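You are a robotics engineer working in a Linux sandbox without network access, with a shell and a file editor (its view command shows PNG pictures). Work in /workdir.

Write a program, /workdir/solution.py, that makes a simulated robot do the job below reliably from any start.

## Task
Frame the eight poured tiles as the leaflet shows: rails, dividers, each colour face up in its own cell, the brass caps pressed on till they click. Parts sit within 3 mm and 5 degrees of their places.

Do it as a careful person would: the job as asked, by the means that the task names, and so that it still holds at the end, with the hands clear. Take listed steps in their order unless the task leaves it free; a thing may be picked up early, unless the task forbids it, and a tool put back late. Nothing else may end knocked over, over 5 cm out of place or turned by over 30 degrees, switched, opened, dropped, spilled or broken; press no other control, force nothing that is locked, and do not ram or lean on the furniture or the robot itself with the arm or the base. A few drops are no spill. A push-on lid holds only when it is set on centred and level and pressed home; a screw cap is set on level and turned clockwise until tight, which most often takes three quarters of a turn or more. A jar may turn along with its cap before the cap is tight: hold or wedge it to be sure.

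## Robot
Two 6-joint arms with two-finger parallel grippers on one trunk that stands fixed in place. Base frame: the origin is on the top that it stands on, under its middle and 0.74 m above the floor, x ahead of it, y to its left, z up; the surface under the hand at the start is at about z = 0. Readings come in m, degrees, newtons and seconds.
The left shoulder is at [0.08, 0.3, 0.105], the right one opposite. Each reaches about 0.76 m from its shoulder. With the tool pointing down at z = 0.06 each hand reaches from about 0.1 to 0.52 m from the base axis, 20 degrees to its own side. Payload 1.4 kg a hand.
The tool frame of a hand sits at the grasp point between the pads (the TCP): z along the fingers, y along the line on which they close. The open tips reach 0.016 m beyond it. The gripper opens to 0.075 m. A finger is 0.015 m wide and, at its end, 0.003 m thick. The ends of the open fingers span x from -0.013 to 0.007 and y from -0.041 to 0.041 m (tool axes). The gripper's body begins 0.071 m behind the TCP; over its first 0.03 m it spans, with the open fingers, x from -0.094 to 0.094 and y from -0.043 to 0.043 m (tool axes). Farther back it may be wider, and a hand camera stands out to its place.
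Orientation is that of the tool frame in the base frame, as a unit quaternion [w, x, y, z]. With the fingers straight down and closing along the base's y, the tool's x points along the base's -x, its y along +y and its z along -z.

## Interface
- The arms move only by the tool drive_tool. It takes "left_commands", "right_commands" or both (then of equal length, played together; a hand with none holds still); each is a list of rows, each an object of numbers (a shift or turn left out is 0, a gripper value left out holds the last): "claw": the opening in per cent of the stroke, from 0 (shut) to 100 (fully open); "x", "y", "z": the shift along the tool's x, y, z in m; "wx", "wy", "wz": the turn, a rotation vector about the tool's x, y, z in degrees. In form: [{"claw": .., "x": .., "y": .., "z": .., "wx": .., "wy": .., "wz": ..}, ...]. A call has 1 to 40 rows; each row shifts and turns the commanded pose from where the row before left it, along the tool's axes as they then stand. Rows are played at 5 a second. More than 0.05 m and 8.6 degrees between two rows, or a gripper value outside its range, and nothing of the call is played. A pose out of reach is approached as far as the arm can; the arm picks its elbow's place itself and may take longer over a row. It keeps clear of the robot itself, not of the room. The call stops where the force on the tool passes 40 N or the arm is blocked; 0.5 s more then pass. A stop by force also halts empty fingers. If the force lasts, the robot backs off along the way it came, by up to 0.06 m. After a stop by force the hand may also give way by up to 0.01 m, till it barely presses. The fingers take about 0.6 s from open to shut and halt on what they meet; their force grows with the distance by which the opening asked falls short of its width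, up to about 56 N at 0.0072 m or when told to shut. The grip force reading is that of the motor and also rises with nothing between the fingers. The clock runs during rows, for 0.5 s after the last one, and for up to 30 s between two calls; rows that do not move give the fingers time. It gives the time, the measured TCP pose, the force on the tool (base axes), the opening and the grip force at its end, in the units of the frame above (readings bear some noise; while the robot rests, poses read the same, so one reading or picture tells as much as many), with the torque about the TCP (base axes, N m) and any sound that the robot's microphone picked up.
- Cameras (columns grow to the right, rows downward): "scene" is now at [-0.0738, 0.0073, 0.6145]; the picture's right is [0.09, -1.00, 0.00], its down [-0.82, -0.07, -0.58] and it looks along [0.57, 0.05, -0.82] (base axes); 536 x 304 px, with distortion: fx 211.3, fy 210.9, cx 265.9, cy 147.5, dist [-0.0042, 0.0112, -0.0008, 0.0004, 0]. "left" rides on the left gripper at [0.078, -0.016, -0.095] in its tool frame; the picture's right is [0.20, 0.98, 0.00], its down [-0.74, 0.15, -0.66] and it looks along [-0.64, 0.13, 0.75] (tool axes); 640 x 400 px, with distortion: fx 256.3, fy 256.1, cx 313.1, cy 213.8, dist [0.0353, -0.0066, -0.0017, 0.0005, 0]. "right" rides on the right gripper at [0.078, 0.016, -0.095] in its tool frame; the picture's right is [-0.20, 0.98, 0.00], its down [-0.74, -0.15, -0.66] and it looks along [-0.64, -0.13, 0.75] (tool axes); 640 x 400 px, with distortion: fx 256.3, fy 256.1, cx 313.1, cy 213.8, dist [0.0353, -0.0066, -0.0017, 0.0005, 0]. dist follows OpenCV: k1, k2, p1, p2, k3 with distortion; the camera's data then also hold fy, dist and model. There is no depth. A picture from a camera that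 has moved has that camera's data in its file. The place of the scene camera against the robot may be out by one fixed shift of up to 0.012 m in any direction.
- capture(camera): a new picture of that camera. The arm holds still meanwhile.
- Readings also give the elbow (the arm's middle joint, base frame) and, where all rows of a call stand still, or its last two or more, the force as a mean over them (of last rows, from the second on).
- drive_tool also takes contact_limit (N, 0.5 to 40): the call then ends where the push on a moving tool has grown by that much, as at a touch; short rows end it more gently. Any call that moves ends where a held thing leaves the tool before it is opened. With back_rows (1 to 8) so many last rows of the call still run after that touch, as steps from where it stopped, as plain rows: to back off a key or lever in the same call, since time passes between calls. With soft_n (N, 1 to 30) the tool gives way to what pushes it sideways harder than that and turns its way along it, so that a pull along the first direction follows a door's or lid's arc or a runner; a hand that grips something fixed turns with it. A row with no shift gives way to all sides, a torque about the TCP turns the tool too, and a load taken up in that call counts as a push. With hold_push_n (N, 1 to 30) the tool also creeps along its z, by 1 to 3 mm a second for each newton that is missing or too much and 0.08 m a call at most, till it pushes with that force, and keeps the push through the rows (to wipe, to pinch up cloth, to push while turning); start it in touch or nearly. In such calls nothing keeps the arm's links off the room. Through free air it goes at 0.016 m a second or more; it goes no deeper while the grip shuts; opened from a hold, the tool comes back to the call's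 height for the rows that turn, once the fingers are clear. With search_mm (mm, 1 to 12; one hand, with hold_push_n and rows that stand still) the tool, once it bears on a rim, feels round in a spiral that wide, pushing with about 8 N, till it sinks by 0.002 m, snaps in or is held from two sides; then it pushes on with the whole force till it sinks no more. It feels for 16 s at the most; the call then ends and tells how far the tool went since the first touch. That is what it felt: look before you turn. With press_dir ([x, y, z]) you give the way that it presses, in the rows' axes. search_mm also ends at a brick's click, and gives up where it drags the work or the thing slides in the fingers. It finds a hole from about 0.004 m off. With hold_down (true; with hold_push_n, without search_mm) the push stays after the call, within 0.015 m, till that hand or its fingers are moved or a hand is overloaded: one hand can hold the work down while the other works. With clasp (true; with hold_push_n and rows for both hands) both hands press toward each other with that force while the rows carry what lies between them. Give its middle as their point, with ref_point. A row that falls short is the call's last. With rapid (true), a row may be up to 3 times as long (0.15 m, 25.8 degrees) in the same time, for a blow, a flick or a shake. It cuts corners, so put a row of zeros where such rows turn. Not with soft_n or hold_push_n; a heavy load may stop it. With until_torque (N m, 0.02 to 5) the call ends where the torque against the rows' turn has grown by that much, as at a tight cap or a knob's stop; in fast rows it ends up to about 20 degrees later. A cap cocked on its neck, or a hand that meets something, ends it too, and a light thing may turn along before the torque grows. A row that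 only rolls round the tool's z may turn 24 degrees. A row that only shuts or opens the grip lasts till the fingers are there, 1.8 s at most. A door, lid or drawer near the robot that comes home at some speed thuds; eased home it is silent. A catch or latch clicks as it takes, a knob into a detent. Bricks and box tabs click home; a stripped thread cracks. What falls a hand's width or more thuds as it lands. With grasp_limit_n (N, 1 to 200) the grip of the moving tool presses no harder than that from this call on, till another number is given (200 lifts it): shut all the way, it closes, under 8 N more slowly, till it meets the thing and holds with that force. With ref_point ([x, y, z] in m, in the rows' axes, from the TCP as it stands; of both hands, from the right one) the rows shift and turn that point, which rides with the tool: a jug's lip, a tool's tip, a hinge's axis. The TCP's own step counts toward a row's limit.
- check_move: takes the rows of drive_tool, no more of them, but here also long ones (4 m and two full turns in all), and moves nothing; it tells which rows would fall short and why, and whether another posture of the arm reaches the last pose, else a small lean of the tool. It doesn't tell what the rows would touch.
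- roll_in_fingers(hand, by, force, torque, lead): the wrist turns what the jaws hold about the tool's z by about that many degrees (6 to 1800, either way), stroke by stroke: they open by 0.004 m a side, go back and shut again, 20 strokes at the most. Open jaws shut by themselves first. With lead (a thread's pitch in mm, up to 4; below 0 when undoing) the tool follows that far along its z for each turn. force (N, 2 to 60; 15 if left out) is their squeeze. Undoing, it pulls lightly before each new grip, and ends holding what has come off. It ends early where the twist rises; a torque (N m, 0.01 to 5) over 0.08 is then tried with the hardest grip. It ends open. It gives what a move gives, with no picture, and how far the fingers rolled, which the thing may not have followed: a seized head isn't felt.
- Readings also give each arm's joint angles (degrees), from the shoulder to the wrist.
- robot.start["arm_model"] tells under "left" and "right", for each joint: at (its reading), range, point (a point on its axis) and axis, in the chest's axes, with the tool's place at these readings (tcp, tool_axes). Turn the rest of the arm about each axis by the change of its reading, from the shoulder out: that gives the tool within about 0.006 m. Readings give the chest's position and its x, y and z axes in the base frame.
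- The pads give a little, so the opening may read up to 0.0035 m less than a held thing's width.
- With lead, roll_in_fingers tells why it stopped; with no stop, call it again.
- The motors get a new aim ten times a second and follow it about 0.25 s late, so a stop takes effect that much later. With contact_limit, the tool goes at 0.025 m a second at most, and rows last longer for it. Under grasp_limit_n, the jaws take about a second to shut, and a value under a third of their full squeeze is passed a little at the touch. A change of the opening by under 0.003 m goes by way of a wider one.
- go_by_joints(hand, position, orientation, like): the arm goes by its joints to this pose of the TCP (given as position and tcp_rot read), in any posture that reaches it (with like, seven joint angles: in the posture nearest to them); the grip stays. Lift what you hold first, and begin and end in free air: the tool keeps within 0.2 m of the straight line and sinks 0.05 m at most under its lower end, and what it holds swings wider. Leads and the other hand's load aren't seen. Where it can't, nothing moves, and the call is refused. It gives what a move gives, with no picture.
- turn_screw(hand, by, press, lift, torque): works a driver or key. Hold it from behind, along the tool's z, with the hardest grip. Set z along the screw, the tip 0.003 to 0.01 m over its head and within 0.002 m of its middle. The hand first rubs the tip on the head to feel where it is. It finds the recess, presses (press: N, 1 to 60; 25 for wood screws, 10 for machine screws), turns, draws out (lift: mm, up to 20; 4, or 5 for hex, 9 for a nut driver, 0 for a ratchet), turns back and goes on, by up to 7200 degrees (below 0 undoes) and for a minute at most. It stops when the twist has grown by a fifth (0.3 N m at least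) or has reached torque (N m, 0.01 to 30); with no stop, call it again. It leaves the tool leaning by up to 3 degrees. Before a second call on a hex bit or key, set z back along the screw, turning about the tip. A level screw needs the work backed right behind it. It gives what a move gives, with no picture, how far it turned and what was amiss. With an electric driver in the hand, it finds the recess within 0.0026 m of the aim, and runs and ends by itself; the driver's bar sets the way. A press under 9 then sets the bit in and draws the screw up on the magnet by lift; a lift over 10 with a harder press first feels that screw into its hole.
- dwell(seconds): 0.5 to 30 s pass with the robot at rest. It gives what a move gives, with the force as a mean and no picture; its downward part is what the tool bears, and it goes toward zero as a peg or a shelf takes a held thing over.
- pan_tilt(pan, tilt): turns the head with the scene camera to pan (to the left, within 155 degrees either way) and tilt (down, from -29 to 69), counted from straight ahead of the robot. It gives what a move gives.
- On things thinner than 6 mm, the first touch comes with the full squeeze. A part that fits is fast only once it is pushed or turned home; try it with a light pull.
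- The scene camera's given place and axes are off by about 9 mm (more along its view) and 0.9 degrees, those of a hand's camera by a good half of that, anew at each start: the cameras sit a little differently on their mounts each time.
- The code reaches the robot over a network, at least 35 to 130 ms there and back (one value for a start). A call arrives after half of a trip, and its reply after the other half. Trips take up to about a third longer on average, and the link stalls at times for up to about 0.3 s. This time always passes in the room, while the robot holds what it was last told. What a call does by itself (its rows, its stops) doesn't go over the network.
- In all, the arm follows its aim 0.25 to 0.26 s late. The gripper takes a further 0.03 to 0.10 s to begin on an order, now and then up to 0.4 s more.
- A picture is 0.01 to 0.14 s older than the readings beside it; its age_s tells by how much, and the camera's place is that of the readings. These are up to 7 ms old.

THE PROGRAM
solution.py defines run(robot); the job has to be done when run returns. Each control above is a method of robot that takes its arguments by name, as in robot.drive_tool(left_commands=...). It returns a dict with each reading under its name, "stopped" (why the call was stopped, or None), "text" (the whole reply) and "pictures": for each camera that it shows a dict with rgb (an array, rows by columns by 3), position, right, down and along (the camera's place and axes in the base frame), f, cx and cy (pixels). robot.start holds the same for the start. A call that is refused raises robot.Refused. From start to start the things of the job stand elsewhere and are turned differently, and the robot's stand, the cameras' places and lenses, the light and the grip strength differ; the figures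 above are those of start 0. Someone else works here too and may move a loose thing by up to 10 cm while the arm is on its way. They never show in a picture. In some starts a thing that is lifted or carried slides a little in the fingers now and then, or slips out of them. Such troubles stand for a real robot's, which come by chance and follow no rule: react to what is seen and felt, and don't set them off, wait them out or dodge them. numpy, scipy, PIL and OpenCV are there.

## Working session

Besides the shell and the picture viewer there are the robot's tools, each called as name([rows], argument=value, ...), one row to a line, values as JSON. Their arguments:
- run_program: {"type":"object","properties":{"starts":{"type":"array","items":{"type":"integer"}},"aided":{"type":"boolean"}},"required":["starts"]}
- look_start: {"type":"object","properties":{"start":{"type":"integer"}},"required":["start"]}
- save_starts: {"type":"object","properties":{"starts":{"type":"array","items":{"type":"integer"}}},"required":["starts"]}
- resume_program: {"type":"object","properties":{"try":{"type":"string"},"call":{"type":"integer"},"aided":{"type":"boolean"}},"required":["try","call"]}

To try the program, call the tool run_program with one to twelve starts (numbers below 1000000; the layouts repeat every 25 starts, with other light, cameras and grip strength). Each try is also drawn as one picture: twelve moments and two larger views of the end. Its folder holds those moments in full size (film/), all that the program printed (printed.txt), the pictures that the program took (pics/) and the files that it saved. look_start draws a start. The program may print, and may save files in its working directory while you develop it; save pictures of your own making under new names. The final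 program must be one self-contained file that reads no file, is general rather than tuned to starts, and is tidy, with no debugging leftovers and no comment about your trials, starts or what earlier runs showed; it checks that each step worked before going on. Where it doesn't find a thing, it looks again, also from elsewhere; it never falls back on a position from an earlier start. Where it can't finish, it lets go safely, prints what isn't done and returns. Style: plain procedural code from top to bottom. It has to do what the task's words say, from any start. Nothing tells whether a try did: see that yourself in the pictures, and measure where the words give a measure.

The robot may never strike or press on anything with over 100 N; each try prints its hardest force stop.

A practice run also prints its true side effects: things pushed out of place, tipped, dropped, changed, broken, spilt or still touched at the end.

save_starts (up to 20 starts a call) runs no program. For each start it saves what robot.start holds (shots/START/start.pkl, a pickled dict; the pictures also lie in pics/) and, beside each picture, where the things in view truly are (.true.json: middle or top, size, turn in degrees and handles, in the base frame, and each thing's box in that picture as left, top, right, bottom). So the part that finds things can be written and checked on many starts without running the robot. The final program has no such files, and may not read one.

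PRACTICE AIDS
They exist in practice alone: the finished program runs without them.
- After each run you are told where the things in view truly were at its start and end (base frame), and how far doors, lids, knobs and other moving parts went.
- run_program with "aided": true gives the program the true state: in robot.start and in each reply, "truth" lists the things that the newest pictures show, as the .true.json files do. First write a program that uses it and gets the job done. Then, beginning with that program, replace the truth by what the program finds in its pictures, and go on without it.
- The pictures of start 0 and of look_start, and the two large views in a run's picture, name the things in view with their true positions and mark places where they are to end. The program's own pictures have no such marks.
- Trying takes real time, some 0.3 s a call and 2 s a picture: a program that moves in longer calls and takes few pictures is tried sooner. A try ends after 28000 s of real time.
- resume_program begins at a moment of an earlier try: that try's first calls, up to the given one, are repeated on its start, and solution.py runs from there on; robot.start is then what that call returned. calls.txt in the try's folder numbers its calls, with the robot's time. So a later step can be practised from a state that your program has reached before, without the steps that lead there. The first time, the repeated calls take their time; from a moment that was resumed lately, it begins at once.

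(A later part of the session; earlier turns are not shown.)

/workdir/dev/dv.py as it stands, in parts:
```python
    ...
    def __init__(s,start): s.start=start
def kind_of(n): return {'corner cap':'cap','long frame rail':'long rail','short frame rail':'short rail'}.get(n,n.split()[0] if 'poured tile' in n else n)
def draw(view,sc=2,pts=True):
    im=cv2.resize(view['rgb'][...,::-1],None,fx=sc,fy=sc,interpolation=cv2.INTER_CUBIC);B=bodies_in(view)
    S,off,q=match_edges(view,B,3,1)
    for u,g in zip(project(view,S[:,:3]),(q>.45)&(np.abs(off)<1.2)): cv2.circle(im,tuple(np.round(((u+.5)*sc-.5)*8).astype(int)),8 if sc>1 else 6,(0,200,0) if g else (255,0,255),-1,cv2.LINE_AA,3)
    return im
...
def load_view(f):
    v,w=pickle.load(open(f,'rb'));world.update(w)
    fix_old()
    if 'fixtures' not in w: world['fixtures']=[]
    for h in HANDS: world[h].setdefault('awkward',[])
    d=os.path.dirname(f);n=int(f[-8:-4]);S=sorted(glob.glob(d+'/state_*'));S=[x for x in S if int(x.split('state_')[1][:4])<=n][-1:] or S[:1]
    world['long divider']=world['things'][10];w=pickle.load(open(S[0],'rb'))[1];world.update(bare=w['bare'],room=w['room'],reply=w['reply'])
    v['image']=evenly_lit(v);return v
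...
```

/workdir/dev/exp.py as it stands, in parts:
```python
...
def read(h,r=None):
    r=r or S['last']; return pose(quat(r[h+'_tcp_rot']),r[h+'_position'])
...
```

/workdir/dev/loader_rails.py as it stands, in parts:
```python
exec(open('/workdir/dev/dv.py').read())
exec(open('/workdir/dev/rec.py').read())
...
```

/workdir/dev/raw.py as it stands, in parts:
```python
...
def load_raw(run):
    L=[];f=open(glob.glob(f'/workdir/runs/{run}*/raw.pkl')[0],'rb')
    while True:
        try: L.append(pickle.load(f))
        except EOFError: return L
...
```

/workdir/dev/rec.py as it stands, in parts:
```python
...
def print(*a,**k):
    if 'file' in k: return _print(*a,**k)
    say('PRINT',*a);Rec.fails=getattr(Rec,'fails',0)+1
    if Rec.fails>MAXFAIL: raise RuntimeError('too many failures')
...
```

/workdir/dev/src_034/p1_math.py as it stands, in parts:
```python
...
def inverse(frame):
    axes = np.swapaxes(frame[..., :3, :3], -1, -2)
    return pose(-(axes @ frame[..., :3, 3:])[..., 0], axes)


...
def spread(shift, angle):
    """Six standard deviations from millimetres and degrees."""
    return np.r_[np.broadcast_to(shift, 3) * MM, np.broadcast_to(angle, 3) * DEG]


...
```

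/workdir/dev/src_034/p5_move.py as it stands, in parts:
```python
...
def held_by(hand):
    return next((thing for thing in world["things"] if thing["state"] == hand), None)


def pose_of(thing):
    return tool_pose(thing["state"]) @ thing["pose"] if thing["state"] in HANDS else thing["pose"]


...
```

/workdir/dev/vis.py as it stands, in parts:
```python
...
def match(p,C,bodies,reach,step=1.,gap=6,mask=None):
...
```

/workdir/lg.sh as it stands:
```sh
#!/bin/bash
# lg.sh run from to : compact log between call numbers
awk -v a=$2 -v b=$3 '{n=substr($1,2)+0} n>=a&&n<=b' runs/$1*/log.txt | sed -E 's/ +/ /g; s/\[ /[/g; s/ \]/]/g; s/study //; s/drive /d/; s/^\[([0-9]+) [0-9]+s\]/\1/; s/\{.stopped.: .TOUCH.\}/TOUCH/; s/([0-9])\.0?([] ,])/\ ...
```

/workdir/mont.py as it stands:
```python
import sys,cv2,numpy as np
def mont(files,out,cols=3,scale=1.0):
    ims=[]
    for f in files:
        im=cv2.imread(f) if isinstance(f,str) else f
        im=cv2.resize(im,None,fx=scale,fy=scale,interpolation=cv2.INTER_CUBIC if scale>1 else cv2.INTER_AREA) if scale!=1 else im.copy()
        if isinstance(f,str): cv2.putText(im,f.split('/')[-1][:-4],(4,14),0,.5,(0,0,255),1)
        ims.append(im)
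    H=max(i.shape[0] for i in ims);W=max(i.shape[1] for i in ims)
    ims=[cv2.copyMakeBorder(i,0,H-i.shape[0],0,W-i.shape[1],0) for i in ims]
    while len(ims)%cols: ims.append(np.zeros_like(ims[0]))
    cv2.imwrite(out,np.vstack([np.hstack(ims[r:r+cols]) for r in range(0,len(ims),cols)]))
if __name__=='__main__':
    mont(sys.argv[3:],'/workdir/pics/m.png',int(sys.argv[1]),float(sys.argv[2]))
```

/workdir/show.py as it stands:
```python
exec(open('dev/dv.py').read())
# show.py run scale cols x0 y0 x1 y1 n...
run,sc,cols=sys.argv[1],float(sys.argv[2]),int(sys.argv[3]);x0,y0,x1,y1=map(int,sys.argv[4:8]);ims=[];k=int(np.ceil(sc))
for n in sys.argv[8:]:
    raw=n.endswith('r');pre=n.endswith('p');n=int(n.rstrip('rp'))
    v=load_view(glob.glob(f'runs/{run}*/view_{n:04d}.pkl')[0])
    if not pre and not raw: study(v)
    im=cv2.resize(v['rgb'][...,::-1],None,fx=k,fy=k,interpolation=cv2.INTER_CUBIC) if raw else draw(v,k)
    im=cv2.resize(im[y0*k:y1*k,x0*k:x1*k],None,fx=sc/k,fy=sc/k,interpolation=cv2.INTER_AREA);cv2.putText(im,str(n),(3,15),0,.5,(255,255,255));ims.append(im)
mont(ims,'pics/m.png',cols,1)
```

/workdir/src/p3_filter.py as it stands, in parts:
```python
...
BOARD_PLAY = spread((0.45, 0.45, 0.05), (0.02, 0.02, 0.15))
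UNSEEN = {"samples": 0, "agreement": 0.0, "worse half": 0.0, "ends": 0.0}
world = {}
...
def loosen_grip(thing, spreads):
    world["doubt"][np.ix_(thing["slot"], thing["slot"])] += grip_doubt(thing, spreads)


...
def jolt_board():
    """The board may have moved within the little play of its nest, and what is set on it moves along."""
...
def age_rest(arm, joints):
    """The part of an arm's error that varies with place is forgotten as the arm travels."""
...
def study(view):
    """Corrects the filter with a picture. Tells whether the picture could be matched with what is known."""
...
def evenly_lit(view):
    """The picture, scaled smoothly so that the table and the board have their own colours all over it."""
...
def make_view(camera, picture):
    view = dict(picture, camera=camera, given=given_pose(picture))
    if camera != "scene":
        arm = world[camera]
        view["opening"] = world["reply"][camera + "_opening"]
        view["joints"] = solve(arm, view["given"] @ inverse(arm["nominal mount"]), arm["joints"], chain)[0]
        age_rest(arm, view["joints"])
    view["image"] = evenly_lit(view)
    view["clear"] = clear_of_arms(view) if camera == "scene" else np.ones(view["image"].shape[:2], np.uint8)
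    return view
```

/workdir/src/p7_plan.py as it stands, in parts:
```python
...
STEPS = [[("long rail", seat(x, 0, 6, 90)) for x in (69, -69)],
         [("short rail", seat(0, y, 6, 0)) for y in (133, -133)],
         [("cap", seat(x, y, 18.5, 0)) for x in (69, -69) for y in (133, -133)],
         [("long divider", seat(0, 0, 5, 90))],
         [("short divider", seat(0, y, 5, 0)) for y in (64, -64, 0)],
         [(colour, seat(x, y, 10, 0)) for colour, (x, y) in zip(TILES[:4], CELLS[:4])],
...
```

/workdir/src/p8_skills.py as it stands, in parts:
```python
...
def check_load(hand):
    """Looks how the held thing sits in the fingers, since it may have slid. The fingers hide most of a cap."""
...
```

View /workdir/pics/m.png

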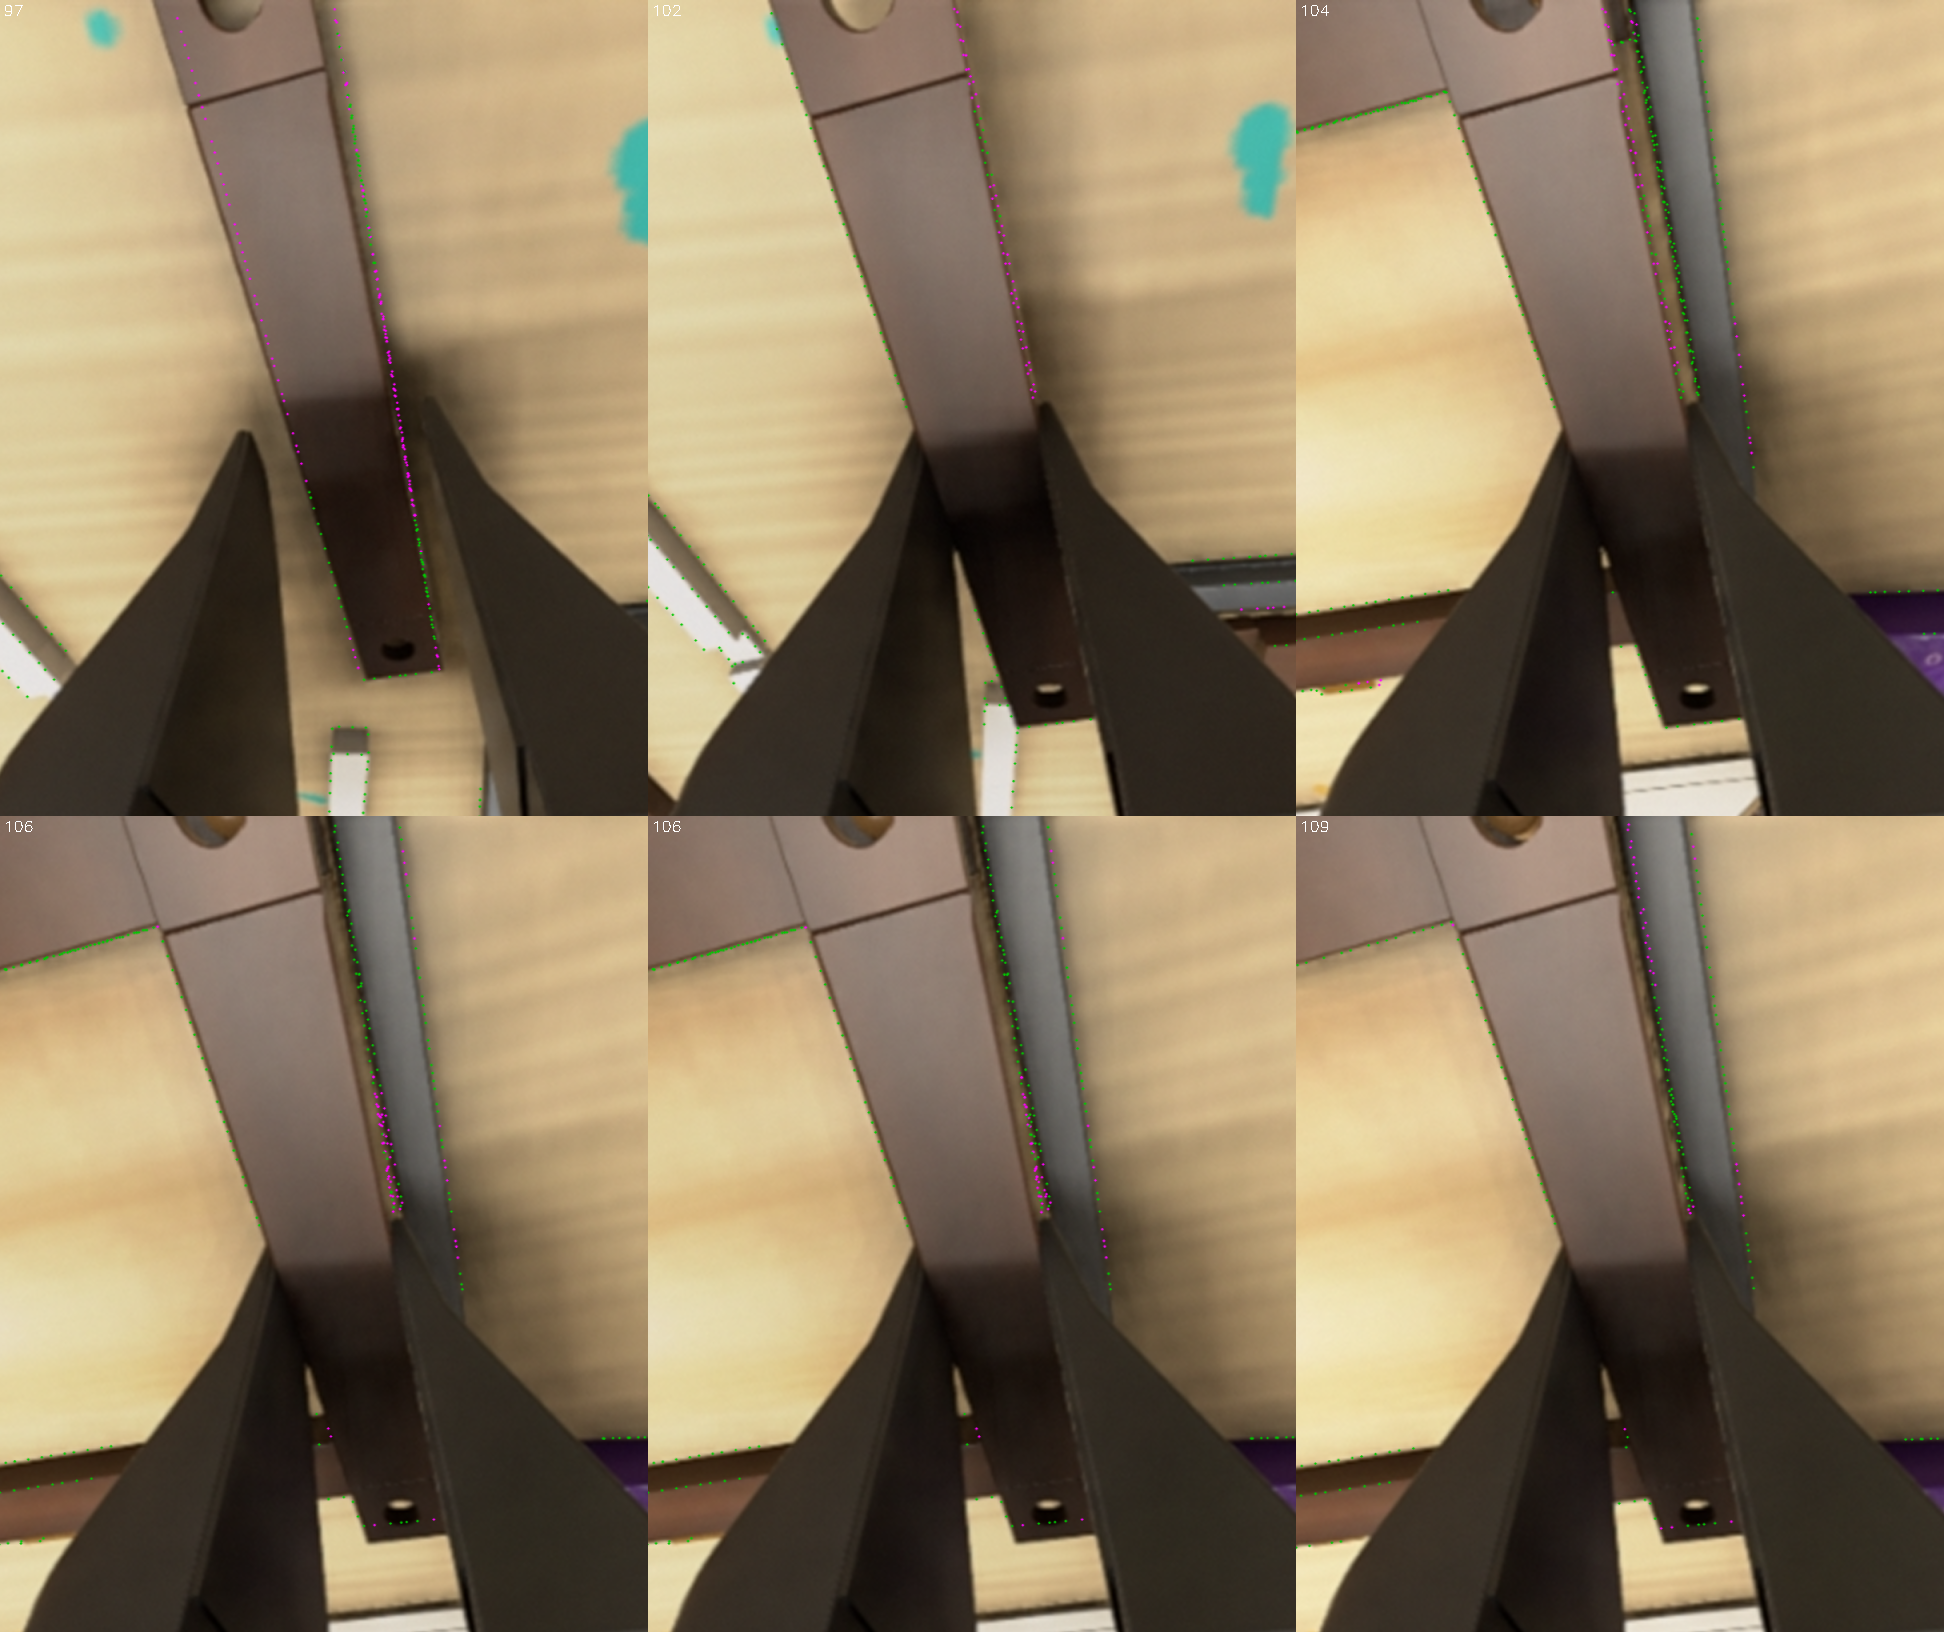

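```bash
cd /workdir; echo 265; ./lg.sh 036_start265 88 125 170 | grep -v " dr "; echo 235; ./lg.sh 036_start235 82 130 170 | grep -v " dr "; echo 260; ./lg.sh 036_start260 109 160 170 | grep -v " dr "; echo 267; ./lg.sh 036_start267 133 185 170 | grep -v " dr "; echo 242; ./lg.sh 036_start242 97 137 170 | grep -v " dr "
```

```text
265
90 r 0.84 cam 1.2 
93 r 0.86 cam 0.8 
96 pinch [0.7 0.1 13.4] op [0.0749, 0.0207]
98 r 0.97 cam 0.5 held 125:0.63:0.93 slid [0.3 -0.2 -0.4] 
100 r 0.94 cam 1.1 held 107:0.67:0.92 slid [-0.2 -0.1 0.1] off [2 -0.7 26 -0.2 -0 0.1] true z 45 t1 
102 r 0.93 cam 0.6 held 107:0.59:0.93 slid [-0.1 -0.1 0.1] off [1.3 -1 16.6 -0.3 0.2 0.1] true z 36 t1 
105 r 0.94 cam 1.4 held 108:0.51:0.93 slid [-0 -0.1 -0.6] off [1 -0.8 11.8 -0.2 -0.5 0] true z 31 t1 
105 r 0.94 cam 0.1 held 104:0.94:0.91 slid [0.1 -0.2 0] off [1.2 0.4 16.5 -0.4 3.4 -1.1] true z 31 t1 
105 REFIT short rail 0.51 0.94 [0.1 1.2 -4.7 0.1 3.9 1.2]
105 WIGGLE 3.0
109 r 0.92 cam 1.3 held 137:0.88:0.90 slid [-0.1 -0.1 1.7] off [0.8 1 14.5 1.2 1.9 -0.5] true z 30 t2 
109 WIGGLE 3.0
113 r 0.92 cam 0.5 held 117:0.97:0.95 slid [1.9 -0.3 2.3] off [-1.2 0.5 10 0.5 2.5 -0.1] true z 25 t0 
113 WIGGLE 3.0
117 r 0.92 cam 0.5 held 116:0.75:0.88 slid [-0.8 -0.3 3] off [-0.1 0.1 10 0.1 2.9 -0.2] true z 25 t0 
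117 r 0.95 cam 0.1 held 110:0.95:0.88 slid [-0 0.2 -0.1] off [-0.3 0.3 11 1.2 3.4 -0.3] true z 25 t0 
117 REFIT short rail 0.75 0.95 [0.1 0.2 -1 -1.1 0.5 0.2]
120 r 0.97 cam 0.8 held 120:0.55:0.62 slid [-0.1 -0.2 1.2] off [2.2 -1.4 19.3 0.2 1.1 0.4] true z 34 t1 
120 r 0.94 cam 0 held 74:0.93:0.85 slid [0 -0.4 0] off [-0.2 0.1 24.6 -1.3 5.7 -0.9] true z 34 t1 
120 REFIT short rail 0.55 0.93 [1.8 1.5 -5.5 1.4 4.7 1]
123 r 0.88 cam 0.7 held 76:0.67:0.86 slid [0.4 -0.3 1.7] off [-1.2 -0.8 24.2 -1.6 6.1 -0.5] true z 33 t1 ['nest:66:0.39']
123 r 0.92 cam 0.1 held 79:0.82:0.90 slid [-0 0 -0] off [-1.9 -0.4 25.7 -1.9 6.8 -0.7] true z 33 t1 ['board:25:0.40']
123 REFIT short rail 0.67 0.67 [0 0 0 0 0 0]
123 WIGGLE 3.2
235
84 r 0.96 cam 1.6 
87 r 0.96 cam 0.4 
90 pinch [-13.3 0.4 14.4] op [0.0748, 0.0209]
92 r 0.97 cam 0.2 held 153:1.00:0.97 slid [-1.5 -0.3 0.3] 
94 r 0.96 cam 0.3 held 140:0.87:0.81 slid [-0 -0.1 -0.3] off [0.4 1.2 28.1 0.3 -0.5 0.3] true z 47 t1 
98 r 0.93 cam 0.7 held 123:0.47:0.73 slid [0 0 0.2] off [0.8 -0.8 17.3 -0.1 0.1 -0.1] true z 37 t0 ['short rail:123:0.47']
98 r 0.96 cam 0.1 held 60:0.88:0.87 slid [0.2 -0.3 0.1] off [-5 0.2 19.7 -0.8 0.1 0.2] true z 37 t0 
98 REFIT short rail 0.47 0.88 [5.5 1.1 -2.9 0.7 0 -0.3]
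101 r 0.95 cam 0.8 held 67:0.96:0.87 slid [-1.4 -0.2 -0.1] off [-3.3 0.3 9.1 -0.6 0.4 0.1] true z 26 t0 
101 WIGGLE 3.0
105 r 0.87 cam 0.2 held 84:0.73:0.62 slid [-1.3 -0.4 -1.6] off [-1.4 0.3 6 0.8 -1.7 -0.2] true z 23 t3 
105 r 0.84 cam 0 held 139:0.93:0.97 slid [-0.1 0.3 -0.1] off [1.2 -0.3 5 1.4 -2 -0.4] true z 23 t3 ['board:87:0.41']
105 REFIT short rail 0.73 0.93 [-2.5 -0.7 1.3 -0.6 -0.3 0.2]
105 WIGGLE 3.0
109 r 0.87 cam 0.3 held 121:0.80:0.97 slid [-0.2 0 -1.3] off [3.5 -0.7 5.1 0.5 -1.6 -0.6] true z 23 t3 
114 r 0.87 cam 0.9 held 125:0.80:0.89 slid [-0.1 0.1 -0.2] off [2.9 -0.9 14.9 -0.1 -0.2 -0.1] true z 33 t1 
117 r 0.80 cam 0.3 held 124:0.56:0.84 slid [-0.1 0.1 0] off [2.5 -0.7 15.9 0.1 -0.2 -0.3] true z 34 t1 
117 r 0.88 cam 0.1 held 87:0.98:0.95 slid [0.1 -0.2 0.1] off [-2.5 0.1 19.2 -0.6 0.6 -0.6] true z 34 t1 
117 REFIT short rail 0.56 0.98 [4.7 0.8 -3.4 0.7 0.8 0.4]
117 WIGGLE 3.2
121 r 0.86 cam 0.8 held 88:0.95:0.95 slid [0.3 -0.1 -0.1] off [-2.6 0.4 11.9 0 0 -0.2] true z 27 t2 ['board:73:0.15']
121 WIGGLE 3.2
125 r 0.88 cam 1.4 held 86:0.92:0.87 slid [-0.2 -0 0.1] off [-2 0.7 10.2 0.3 1.3 -0.2] true z 25 t1 ['board:59:0.44']
125 WIGGLE 3.2
260
111 r 0.98 cam 1.4 
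114 r 0.95 cam 0.6 
117 pinch [1.9 -1.3 13.2] op [0.0749, 0.021]
119 r 0.99 cam 0.2 held 163:0.51:0.90 slid [-0.1 -0 0] 
119 r 0.99 cam 0.1 held 162:0.94:0.90 slid [-0.3 -0.2 0.2] 
119 REFIT short rail 0.51 0.94 [-1.9 -1 -0.2 1.5 0.8 1.1]
121 r 0.99 cam 1.1 held 145:0.93:0.69 slid [-0 0.2 0.4] off [1.5 -1.6 29.4 -0.3 -0.3 0.6] true z 49 t2 
123 r 0.98 cam 0.6 held 145:0.94:0.53 slid [-1.5 0.1 0.7] off [2.1 0.8 16.6 0.2 0.9 0.3] true z 36 t2 
126 r 0.98 cam 0.1 held 145:0.92:0.47 slid [-0.1 0 1.2] off [2.6 0.9 13.7 0.2 2 0.3] true z 34 t2 
126 WIGGLE 3.0
130 r 0.98 cam 0.7 held 138:0.99:0.82 slid [-0.1 0 2.5] off [3.1 -0 4.8 -0.2 2 -0.2] true z 25 t1 
130 WIGGLE 3.0
134 r 0.98 cam 0.5 held 136:0.99:0.82 slid [-0.1 -0.1 2.8] off [3.7 -0.3 4.1 0.3 1.7 -0.2] true z 25 t2 
137 r 0.94 cam 0.5 held 153:0.86:0.43 slid [-2.8 0.4 1] off [0.6 -0.5 16.6 0.1 1.5 0] true z 37 t2 
140 r 0.94 cam 0.4 held 154:0.86:0.41 slid [-0.4 0.2 1.6] off [-0 -0.3 13 0.3 2.6 0.1] true z 34 t2 
140 WIGGLE 3.2
144 r 0.92 cam 0.1 held 150:0.85:0.41 slid [0.4 -0 2.6] off [0.1 -0.1 12.1 -0.4 2.4 0.5] true z 33 t1 
147 r 0.93 cam 0.3 held 150:0.85:0.41 slid [0.2 -0.1 0.1] off [-0.7 -0.1 17.1 -0.2 0.2 0.3] true z 37 t3 
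150 r 0.93 cam 0.3 held 151:0.87:0.45 slid [0.1 -0.1 0.9] off [-0.8 0.4 14.1 -0.2 1.1 0.3] true z 34 t2 
150 WIGGLE 3.4
154 r 0.92 cam 0.4 held 151:0.86:0.42 slid [0 0 2.5] off [-0.4 0.2 12.4 0.2 2.2 0.1] true z 33 t2 
154 WIGGLE 3.4
158 r 0.93 cam 0.5 held 150:0.87:0.50 slid [-0.7 0 2.3] off [0.6 -0.1 12.3 -0.2 2.4 -0.1] true z 33 t1 
267
136 r 0.98 cam 0.8 
139 r 0.97 cam 1 
142 pinch [-14.3 -1 18.1] op [0.0748, 0.0206]
144 r 0.99 cam 0.5 held 121:0.99:0.94 slid [-0.3 -0.1 -0.1] 
146 r 0.96 cam 0.6 held 121:0.95:0.89 slid [0 -0.1 -0] off [-0.1 1.3 28.6 -0.1 -0.1 -0.1] true z 47 t0 
148 r 0.95 cam 0.8 held 121:0.81:0.91 slid [0.1 -0.1 0.2] off [-1 0.2 17.8 -0.3 0.2 -0.2] true z 37 t0 
151 r 0.98 cam 0.5 held 122:0.98:0.94 slid [0 -0.2 0.1] off [-0.3 -0.4 6 -0.3 0.2 -0.3] true z 25 t0 
151 WIGGLE 3.0
155 r 0.97 cam 0.2 held 124:0.92:0.88 slid [0 -0.7 -1.9] off [0.6 -0.6 3.5 0.7 -1.7 -0.4] true z 22 t3 
155 WIGGLE 3.0
159 r 0.98 cam 0.2 held 126:0.90:0.88 slid [-0.3 -0.7 -2] off [0.7 -0.5 3.7 -0.1 -2 -0.4] true z 22 t2 
162 r 0.97 cam 0.3 held 128:0.80:0.80 slid [1.4 -0.4 -0.4] off [-1 0.4 17.1 -0.4 -0.4 0.5] true z 35 t1 
165 r 0.96 cam 0.2 held 128:0.78:0.86 slid [-0.6 0.1 1.3] off [-0.2 0.2 13.1 -0.4 1.1 0.4] true z 32 t1 
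165 WIGGLE 3.2
169 r 0.95 cam 0.2 held 125:0.78:0.62 slid [-0.5 -0.6 -3.2] off [-0.1 0 8.8 0.3 -2.4 0.1] true z 28 t5 
169 WIGGLE 3.2
173 r 0.94 cam 0.5 held 123:0.80:0.81 slid [-0.7 -0.7 -1.9] off [0.8 -0.5 4.4 0.2 -1.8 -0.3] true z 22 t3 
173 WIGGLE 3.2
177 r 0.96 cam 0.8 held 129:0.83:0.71 slid [-0.2 -0.5 -1.5] off [1.4 -0.4 4.7 -0 -1.7 -0] true z 23 t3 
182 r 0.96 cam 0.3 held 136:0.92:0.87 slid [0 -0.1 0.1] off [1.8 0.9 17.1 -0.3 -0.1 0.6] true z 35 t1 
185 r 0.97 cam 0.3 held 142:0.86:0.71 slid [-0 -0.4 -0.7] off [1.1 0.4 14.1 -0.5 -0.7 0.5] true z 32 t2 
185 WIGGLE 3.4
242
97 dl 2 0 200 F [-0.9, 1.2, 1.9] op 0.0439 
100 l 0.92 cam 3.3 
101 dl 2 0 200 F [-0.3, 1.4, -0.3] op 0.033 
103 l 0.84 cam 0.4 
105 dl 3 11.4 12 F [0, -0.7, 1.3] op 0.033 
106 dl 2 0 200 F [0.2, -1.8, 2.1] op 0.0211 
106 pinch [-14.7 -0 18.5] op [0.0211, 0.0747]
108 l 0.97 cam 0.3 held 110:0.75:0.97 slid [-0.4 -0 -0.3] 
110 l 0.94 cam 2.5 held 104:0.82:0.88 slid [-1.6 0.2 2] off [3.7 -4.7 27.4 -0.7 1.6 -0.7] true z 41 t7 
114 l 0.96 cam 0.8 held 107:0.78:0.88 slid [1.2 -0.2 -0.5] off [3.8 -2.9 19.4 -0.6 -1.6 -0.1] true z 34 t1 
115 dl 8 20.5 6 F [-0.5, 0, 1.9] op 0.0208 TOUCH
116 dl 8 20.6 6 F [-0.5, 0.6, 0] op 0.0208 TOUCH
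117 l 0.96 cam 1 held 111:0.72:0.85 slid [0.9 0.4 0.3] off [2.3 -3 17.6 -0.8 -1.3 -0.1] true z 33 t0 
117 WIGGLE 3.0
118 dl 23 4.1 20 F [0.7, -0.4, 5] op 0.0208 
119 dl 8 18.3 6 F [-3.3, 1.5, 2.1] op 0.0208 TOUCH
120 dl 8 20.1 6 F [0.1, -0.1, 0.6] op 0.0209 TOUCH
121 l 0.96 cam 0.3 held 111:0.73:0.79 slid [0.2 0.4 -0.3] off [4.7 -0.7 16.6 0.5 -1 0.4] true z 33 t1 
124 l 0.95 cam 0.5 held 110:0.68:0.88 slid [-0.2 0.1 -0.3] off [-0.8 1.1 16.3 0.1 -0.1 0] true z 33 t1 
125 dl 8 19.4 6 F [-2.1, 0.1, 0.1] op 0.0208 TOUCH
126 dl 5 12.1 6 F [-1.4, 1.6, 0] op 0.0208 TOUCH
127 l 0.96 cam 0.3 held 113:0.71:0.85 slid [0.5 0.4 0.4] off [-0.2 0.5 8.5 -0.2 0.3 0.2] true z 26 t1 
127 WIGGLE 3.2
128 dl 22 3.5 20 F [1.2, -1.5, 0.2] op 0.0208 
129 dl 4 8 6 F [2.4, -2.5, 1.1] op 0.0209 TOUCH
130 dl 2 4.7 6 F [1, -0.8, 0.9] op 0.0205 TOUCH
131 l 0.97 cam 0.6 held 95:0.95:0.95 slid [0.2 0.3 0.1] off [-1.1 0.8 1.5 0.2 0.1 0.4] true z 19 t0 
133 dl 2 0 200 F [1.2, -0.9, 0.3] op 0.0335 
135 dl 2 0 200 F [-2, 0.9, 0] op 0.0745 
137 l 0.97 cam 1 
137 SITS True 113 1 0.98 0.89 [0.2 0.8 -0 -0 -0 0] true z 19 t0
137 === BRING short rail [0 -133]
137 plan short rail [276 -188] r c0.6 p15 h-15 
```

```bash
cd /workdir; export OPENBLAS_NUM_THREADS=1; python3 show.py 036_start267 2 4 190 0 440 340 144 151 155 159; cp pics/m.png pics/a.png; python3 show.py 036_start260 2 2 190 0 440 340 114 134; cp pics/m.png pics/b.png;  python3 show.py 036_start235 2 2 190 0 440 340 94 109; python3 -c "
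import cv2,numpy as np
a,b,c=[cv2.imread('pics/'+n+'.png') for n in 'abm'];cv2.imwrite('pics/m.png',np.vstack([a,np.hstack([b,c])]))"
```

```text
(no output)
```

View /workdir/pics/m.png

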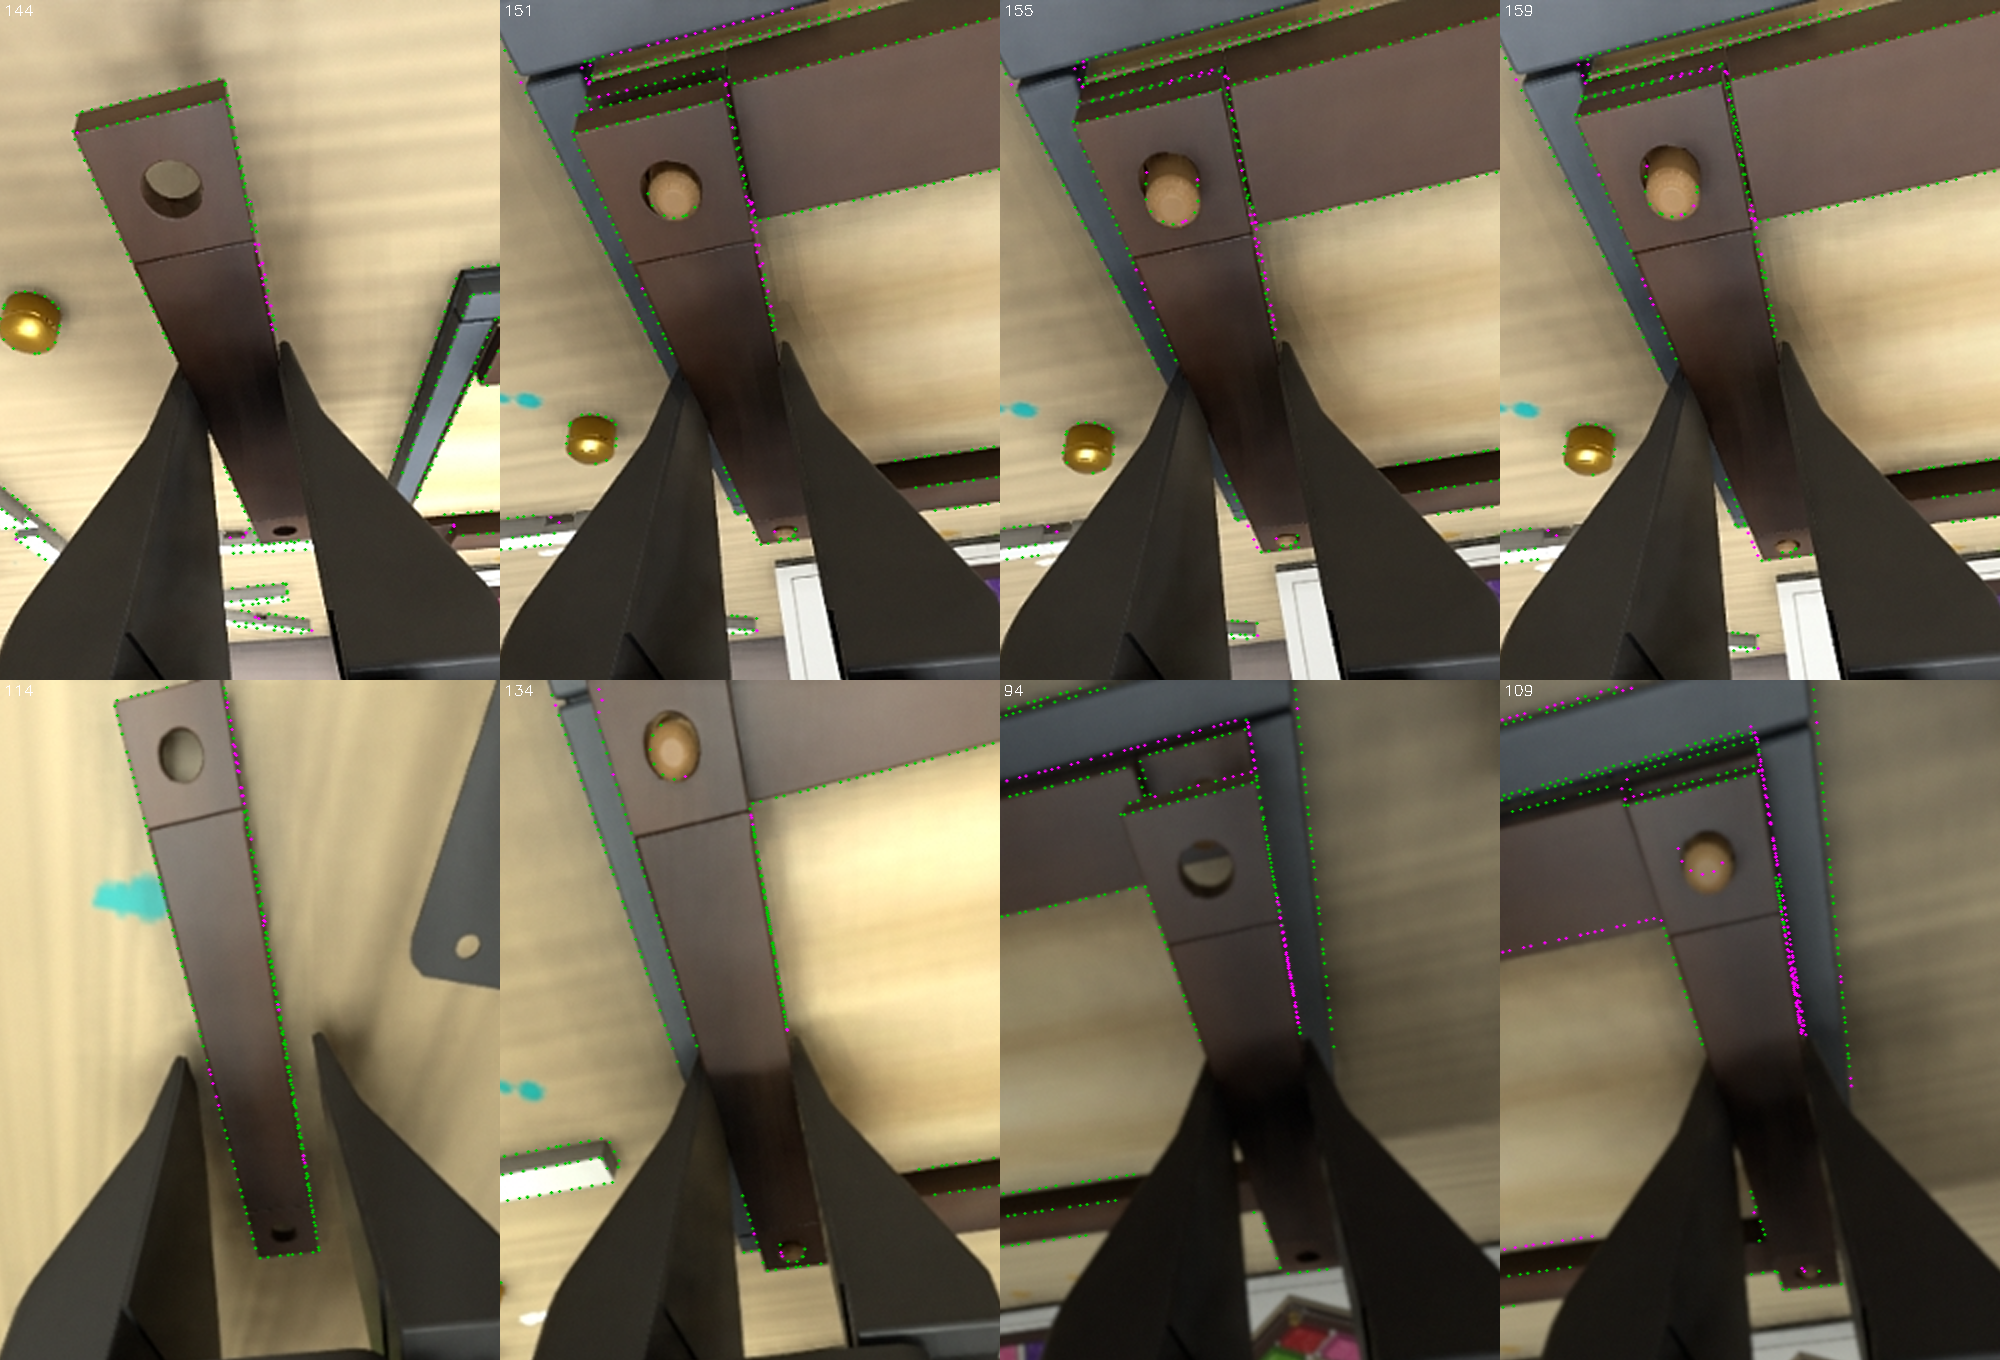

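```bash
cd /workdir; export OPENBLAS_NUM_THREADS=1; for r in runs/03*; do echo -n "$r $(ls $r | grep -c view_); "; done; echo; cat > dev/replay.py <<'E'
# replays the pictures of a held part with the present code: replay.py kind run...
exec(open('/workdir/dev/dv.py').read())
import re
if os.environ.get('PATCH'): exec(open(os.environ['PATCH']).read())
def sequences(run,kind):
    seqs=[];cur=None;last=''
    for l in open(run+'/log.txt'):
        m=re.match(r'\[(\d+) ',l)
        if not m: continue
        n=int(m[1])
        if 'BRING' in l: k=l.split('BRING ')[1].split(' [')[0];xy=np.array(l.split('[')[2].strip(']\n').split(),float)
        if ' pinch ' in l and k==kind: cur=[];seqs.append((xy,cur))
        if cur is not None and ('PRINT' in l or 'SITS' in l or 'PUT' in l): cur=None
        if cur is not None and 'study' in l and ' held ' in l and (not cur or cur[-1][0]!=n): cur.append((n,' 6 F' in last))
        if 'drive' in l: last=l
    return [s for s in seqs if len(s[1])>1]
def replay(run,kind,xy,seq,show=False):
    global look
    v=load_view(f'{run}/view_{seq[0][0]:04d}.pkl');hand=v['camera'];t=held_by(hand);out=[];ims=[]
    place=[p for S in STEPS for k,p in S if k==kind and np.allclose(p[:2,3]*1000,xy)][0]
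    for i,(n,sunk) in enumerate(seq[:int(os.environ.get('N',9))]):
        v=pickle.load(open(f'{run}/view_{n:04d}.pkl','rb'))[0];R=[]
        if sunk: jolt_board();loosen_grip(t,spread((0.3,0,0.3),(0,1.5,0)))
        def look(h):
            if i: age_rest(world[h],v['joints'])
            world[h]['joints']=v['joints'];v['image']=evenly_lit(v);study(v);R.append(t['pose']);return v
        world['reply'][hand+'_opening']=v['opening']
        try: check_load(hand)
        except Failed as e: print(e);break
        T=[x for x in v['truth'] if kind_of(x['name'])==kind];P=pose_of(t)
        if show: ims.append(draw(v,2)[:680,380:880])
        if not T or not i: continue
        T=min(T,key=lambda x:np.linalg.norm(P[:3,3]-x['centre']))
        L=[x['centre'] for x in v['truth'] if x['name']=='long frame rail' and abs(x['centre'][2]-.019)<.001]
        B=world['board']['pose'];est=(inverse(B)@P);tilt=np.degrees(np.arccos(min(1,est[2,2])))
        if np.abs(est[:2,3]-place[:2,3]).max()>.02: continue
        out.append([n,est[0,3]*1000-(T['centre'][0]*1000-(363.3 if B[0,3]>.338 else 313.3)),est[2,3]*1000+9-T['centre'][2]*1000,tilt-T['tilt'],t['agreement'],R[0] is not t['pose']])
    return np.array(out,float),ims
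if __name__=='__main__':
    kind=sys.argv[1];A=[];t0=time.time()
    for run in sorted(sum([glob.glob('/workdir/runs/'+r+'*') for r in sys.argv[2:]],[])):
        for xy,seq in sequences(run,kind):
            o,_=replay(run,kind,xy,seq)
            if len(o):
                A.append(o);print(run[-12:],seq[0][0],len(o),'x %.1f z %.1f tilt %.1f'%tuple(o[np.abs(o[:,1:4]).argmax(0),[1,2,3]]),'agree min %.2f'%o[:,4].min(),'refits',int(o[:,5].sum()))
    A=np.vstack(A);print(len(A),'rms',np.sqrt((A[:,1:4]**2).mean(0)),'mean',A[:,1:4].mean(0),'agree',A[:,4].mean().round(2),'refits',A[:,5].sum(),'time',round(time.time()-t0))
E
python3 dev/replay.py "short rail" 034 036 > a.txt & python3 dev/replay.py "long rail" 034 036 > b.txt; wait; cat a.txt; cat b.txt
```

```text
runs/030_start163 0; runs/031_start202 0; runs/031_start216 0; runs/032_start163 0; runs/032_start188 0; runs/033_start163 0; runs/033_start188 0; runs/034_start163 0; runs/034_start204 0; runs/034_start207 0; runs/034_start211 0; runs/034_start213 0; runs/034_start216 0; runs/035_start225 0; runs/035_start226 0; runs/035_start228 0; runs/035_start230 0; runs/035_start231 0; runs/035_start233 0; runs/035_start234 0; runs/035_start235 0; runs/035_start237 0; runs/035_start239 0; runs/035_start240 0; runs/035_start242 0; runs/036_start235 110; runs/036_start240 61; runs/036_start242 50; runs/036_start260 60; runs/036_start265 57; runs/036_start267 84; Traceback (most recent call last):
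  File "/workdir/dev/replay.py", line 43, in <module>
    o,_=replay(run,kind,xy,seq)
        ~~~~~~^^^^^^^^^^^^^^^^^
  File "/workdir/dev/replay.py", line 19, in replay
    v=load_view(f'{run}/view_{seq[0][0]:04d}.pkl');hand=v['camera'];t=held_by(hand);out=[];ims=[]
  File "<string>", line 52, in load_view
FileNotFoundError: [Errno 2] No such file or directory: '/workdir/runs/034_start163/view_0110.pkl'
Traceback (most recent call last):
  File "/workdir/dev/replay.py", line 43, in <module>
    o,_=replay(run,kind,xy,seq)
        ~~~~~~^^^^^^^^^^^^^^^^^
  File "/workdir/dev/replay.py", line 19, in replay
    v=load_view(f'{run}/view_{seq[0][0]:04d}.pkl');hand=v['camera'];t=held_by(hand);out=[];ims=[]
  File "<string>", line 52, in load_view
FileNotFoundError: [Errno 2] No such file or directory: '/workdir/runs/034_start163/view_0061.pkl'
```

```bash
cd /workdir; export OPENBLAS_NUM_THREADS=1; python3 dev/replay.py "short rail" 036 > a.txt & python3 dev/replay.py "long rail" 036 > b.txt; wait; cat a.txt; cat b.txt; cp a.txt dev/base_short.txt; cp b.txt dev/base_long.txt; sed -n 268,315p src/p2_shapes.py; sed -n 1,26p src/p3_filter.py; python3 show.py 036_start267 7 2 220 30 340 150 144r 155r
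```

```text
036_start235 92 8 x -5.8 z 4.2 tilt 1.7 agree min 0.78 refits 1
036_start235 261 4 x 2.4 z 0.5 tilt -0.6 agree min 0.69 refits 0
036_start235 364 8 x 1.9 z 1.2 tilt -1.7 agree min 0.94 refits 0
036_start240 102 8 x -3.8 z 6.1 tilt 4.1 agree min 0.60 refits 2
036_start242 108 7 x 2.1 z 5.3 tilt -5.2 agree min 0.70 refits 0
036_start242 149 3 x 1.2 z -0.4 tilt -0.6 agree min 0.78 refits 0
036_start260 91 4 x -5.2 z 3.0 tilt 3.5 agree min 0.84 refits 2
036_start260 119 8 x 8.2 z -2.0 tilt -1.6 agree min 0.84 refits 0
036_start265 98 8 x -0.9 z 4.7 tilt 4.7 agree min 0.59 refits 2
036_start267 100 8 x 1.5 z -1.0 tilt -0.7 agree min 0.83 refits 0
036_start267 144 8 x -1.4 z 1.1 tilt -2.4 agree min 0.77 refits 0
036_start267 278 3 x 0.7 z 0.5 tilt 0.2 agree min 0.84 refits 0
77 rms [2.73 2.6  1.49] mean [0.2  1.44 0.2 ] agree 0.87 refits 7.0 time 21
036_start235 39 4 x 0.9 z -3.6 tilt 1.0 agree min 0.95 refits 0
036_start235 67 3 x 1.2 z -1.1 tilt 0.3 agree min 0.60 refits 0
036_start240 54 3 x 1.2 z -0.3 tilt 0.3 agree min 0.99 refits 0
036_start240 78 3 x 0.6 z -1.7 tilt 0.7 agree min 0.93 refits 0
036_start242 59 3 x 1.2 z -1.0 tilt -0.7 agree min 0.88 refits 0
036_start242 83 3 x 1.3 z 1.2 tilt -0.8 agree min 0.84 refits 0
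036_start260 39 3 x 0.9 z -0.9 tilt 0.2 agree min 0.98 refits 0
036_start260 65 3 x -0.2 z -1.0 tilt 0.3 agree min 0.89 refits 0
036_start265 39 3 x 0.8 z -1.2 tilt -0.6 agree min 0.99 refits 0
036_start265 74 3 x 0.9 z -0.7 tilt 0.2 agree min 0.87 refits 0
036_start267 49 3 x 1.6 z -2.3 tilt 0.4 agree min 0.93 refits 0
036_start267 75 3 x 1.9 z -0.8 tilt -0.5 agree min 0.89 refits 0
37 rms [0.89 1.15 0.43] mean [ 0.75 -0.76  0.05] agree 0.93 refits 0.0 time 9


def is_crosswise(slopes):
    """Which edge samples tell where a body lies along its length."""
    return np.abs(slopes[:, 0]) > 0.4 * np.linalg.norm(slopes[:, :3], axis=1)


def fit_alone(scenes, solids, frame, doubt, stages, stress=1):
    """Fits one body with the cameras fixed. Gives its pose, its edge samples and the share of them that agree.

    A scene is a view, the pose in its camera of the space that the body is in, and the other bodies in the view.
    Crosswise edges count stress times.
    """
    firmness, offset = np.linalg.inv(doubt), np.zeros(6)
    for reach, scale in stages:
        matches = []
        for view, outer, others in scenes:
            own = outer @ frame @ step(offset)
            bodies = [(solids, own, True)] + [(shape, place, use and False) for shape, place, use in others]
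            samples, misses, likeness = match_edges(view, bodies, reach, scale)
            matches.append((samples, misses, likeness, edge_slopes(view, samples, own), tolerances(view, samples)))
        samples, misses, likeness, slopes, sizes = map(np.concatenate, zip(*matches))
        change = np.zeros(6)
        for width in np.geomspace(reach, 0.5 * scale + 0.1 * reach, 8):
            weighted = weigh(samples, slopes, likeness, (misses - slopes @ change) / (width * sizes), scale)
            change = np.linalg.solve(weighted @ slopes + firmness, weighted @ misses - firmness @ offset)
        offset = offset + change
    agree = (likeness > 0.45) & (np.abs(misses - slopes @ change) < sizes)
    counts = np.where(is_crosswise(slopes), stress, 1)
    return frame @ step(offset), counts.sum(), counts @ agree / max(counts.sum(), 1)


def find_mount(view, nominal, opening):
    """The camera's pose in the tool's frame, from the outline of the open fingers; None if they are not seen."""
    tips = [part for side in (-1, 1) for part in finger(side, 0, opening / MM / 2)[:2]]
    outline = np.zeros(view["image"].shape[:2], np.uint8)
    for part in tips:
        pixels = project(view, apply(inverse(nominal), part["corners"]))
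        cv2.fillConvexPoly(outline, cv2.convexHull(pixels.astype(np.int32)), 1)
    dark = (view["image"].max(2) < 85) & (np.ptp(view["image"], axis=2) < 30)
    overlap = cv2.matchTemplate(dark[110:290, 130:500].astype(np.float32) - 0.5,
                                outline[150:250, 170:460].astype(np.float32) - 0.5, cv2.TM_CCORR)
    row, column = np.unravel_index(overlap.argmax(), overlap.shape)
    tool = shifted(inverse(nominal), np.array([column - 40, row - 40, 0]) * 0.12 / view["f"])
    for stages in (((16, 2), (10, 2)), ((6, 1), (3, 1), (2, 1))):
        palm = PALM_MASK, tool @ pose(Z * 0.0195), None
        tool, count, share = fit_alone([(view, np.eye(4), [palm])], tips, tool, np.diag(spread(8, 0.3) ** 2), stages)
    return inverse(tool) if count > 30 and share > 0.7 else None


# ---------------------------------------------------------------- the filter

KINDS = ["nest", "board"] + ["long rail"] * 2 + ["short rail"] * 2 + ["cap"] * 4 + ["long divider"]
KINDS += ["short divider"] * 3 + list(TILES)
VIEW_SPREAD = spread(0.12, 0.05)
BOARD_PLAY = spread((0.45, 0.45, 0.05), (0.02, 0.02, 0.15))
UNSEEN = {"samples": 0, "agreement": 0.0, "worse half": 0.0, "ends": 0.0}
world = {}


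def set_up(robot):
    """Everything that the program knows lives in world; each arm, thing and the head own a slot in the filter."""
    start = robot.start
    world.update(robot=robot, reply=start, clicks=0, random=np.random.default_rng(0), head={"errors": np.zeros(6)},
                 bare=np.zeros(MAP_SIZE, np.uint8), room=np.full(MAP_SIZE, -1.0), fixtures=[])
    world["things"] = [dict(UNSEEN, kind=kind, state="lost", pose=np.eye(4), touched=False, moves=0, finds=[])
                       for kind in KINDS]
    world.update({kind: world["things"][KINDS.index(kind)] for kind in ("nest", "board", "long divider")})
    for hand in HANDS:
        arm = world[hand] = make_arm(start, hand)
        arm["joints"] = arm["aim"] = arm["rest joints"] = arm["at"]
        arm["nominal mount"] = arm["mount"] = inverse(arm["tool"]) @ given_pose(start["pictures"][hand])
    spreads = []
    for owner, own in [(world[hand], ERROR_SPREAD) for hand in HANDS] + [(world["head"], spread((7, 7, 14), 0.6))] + [
```

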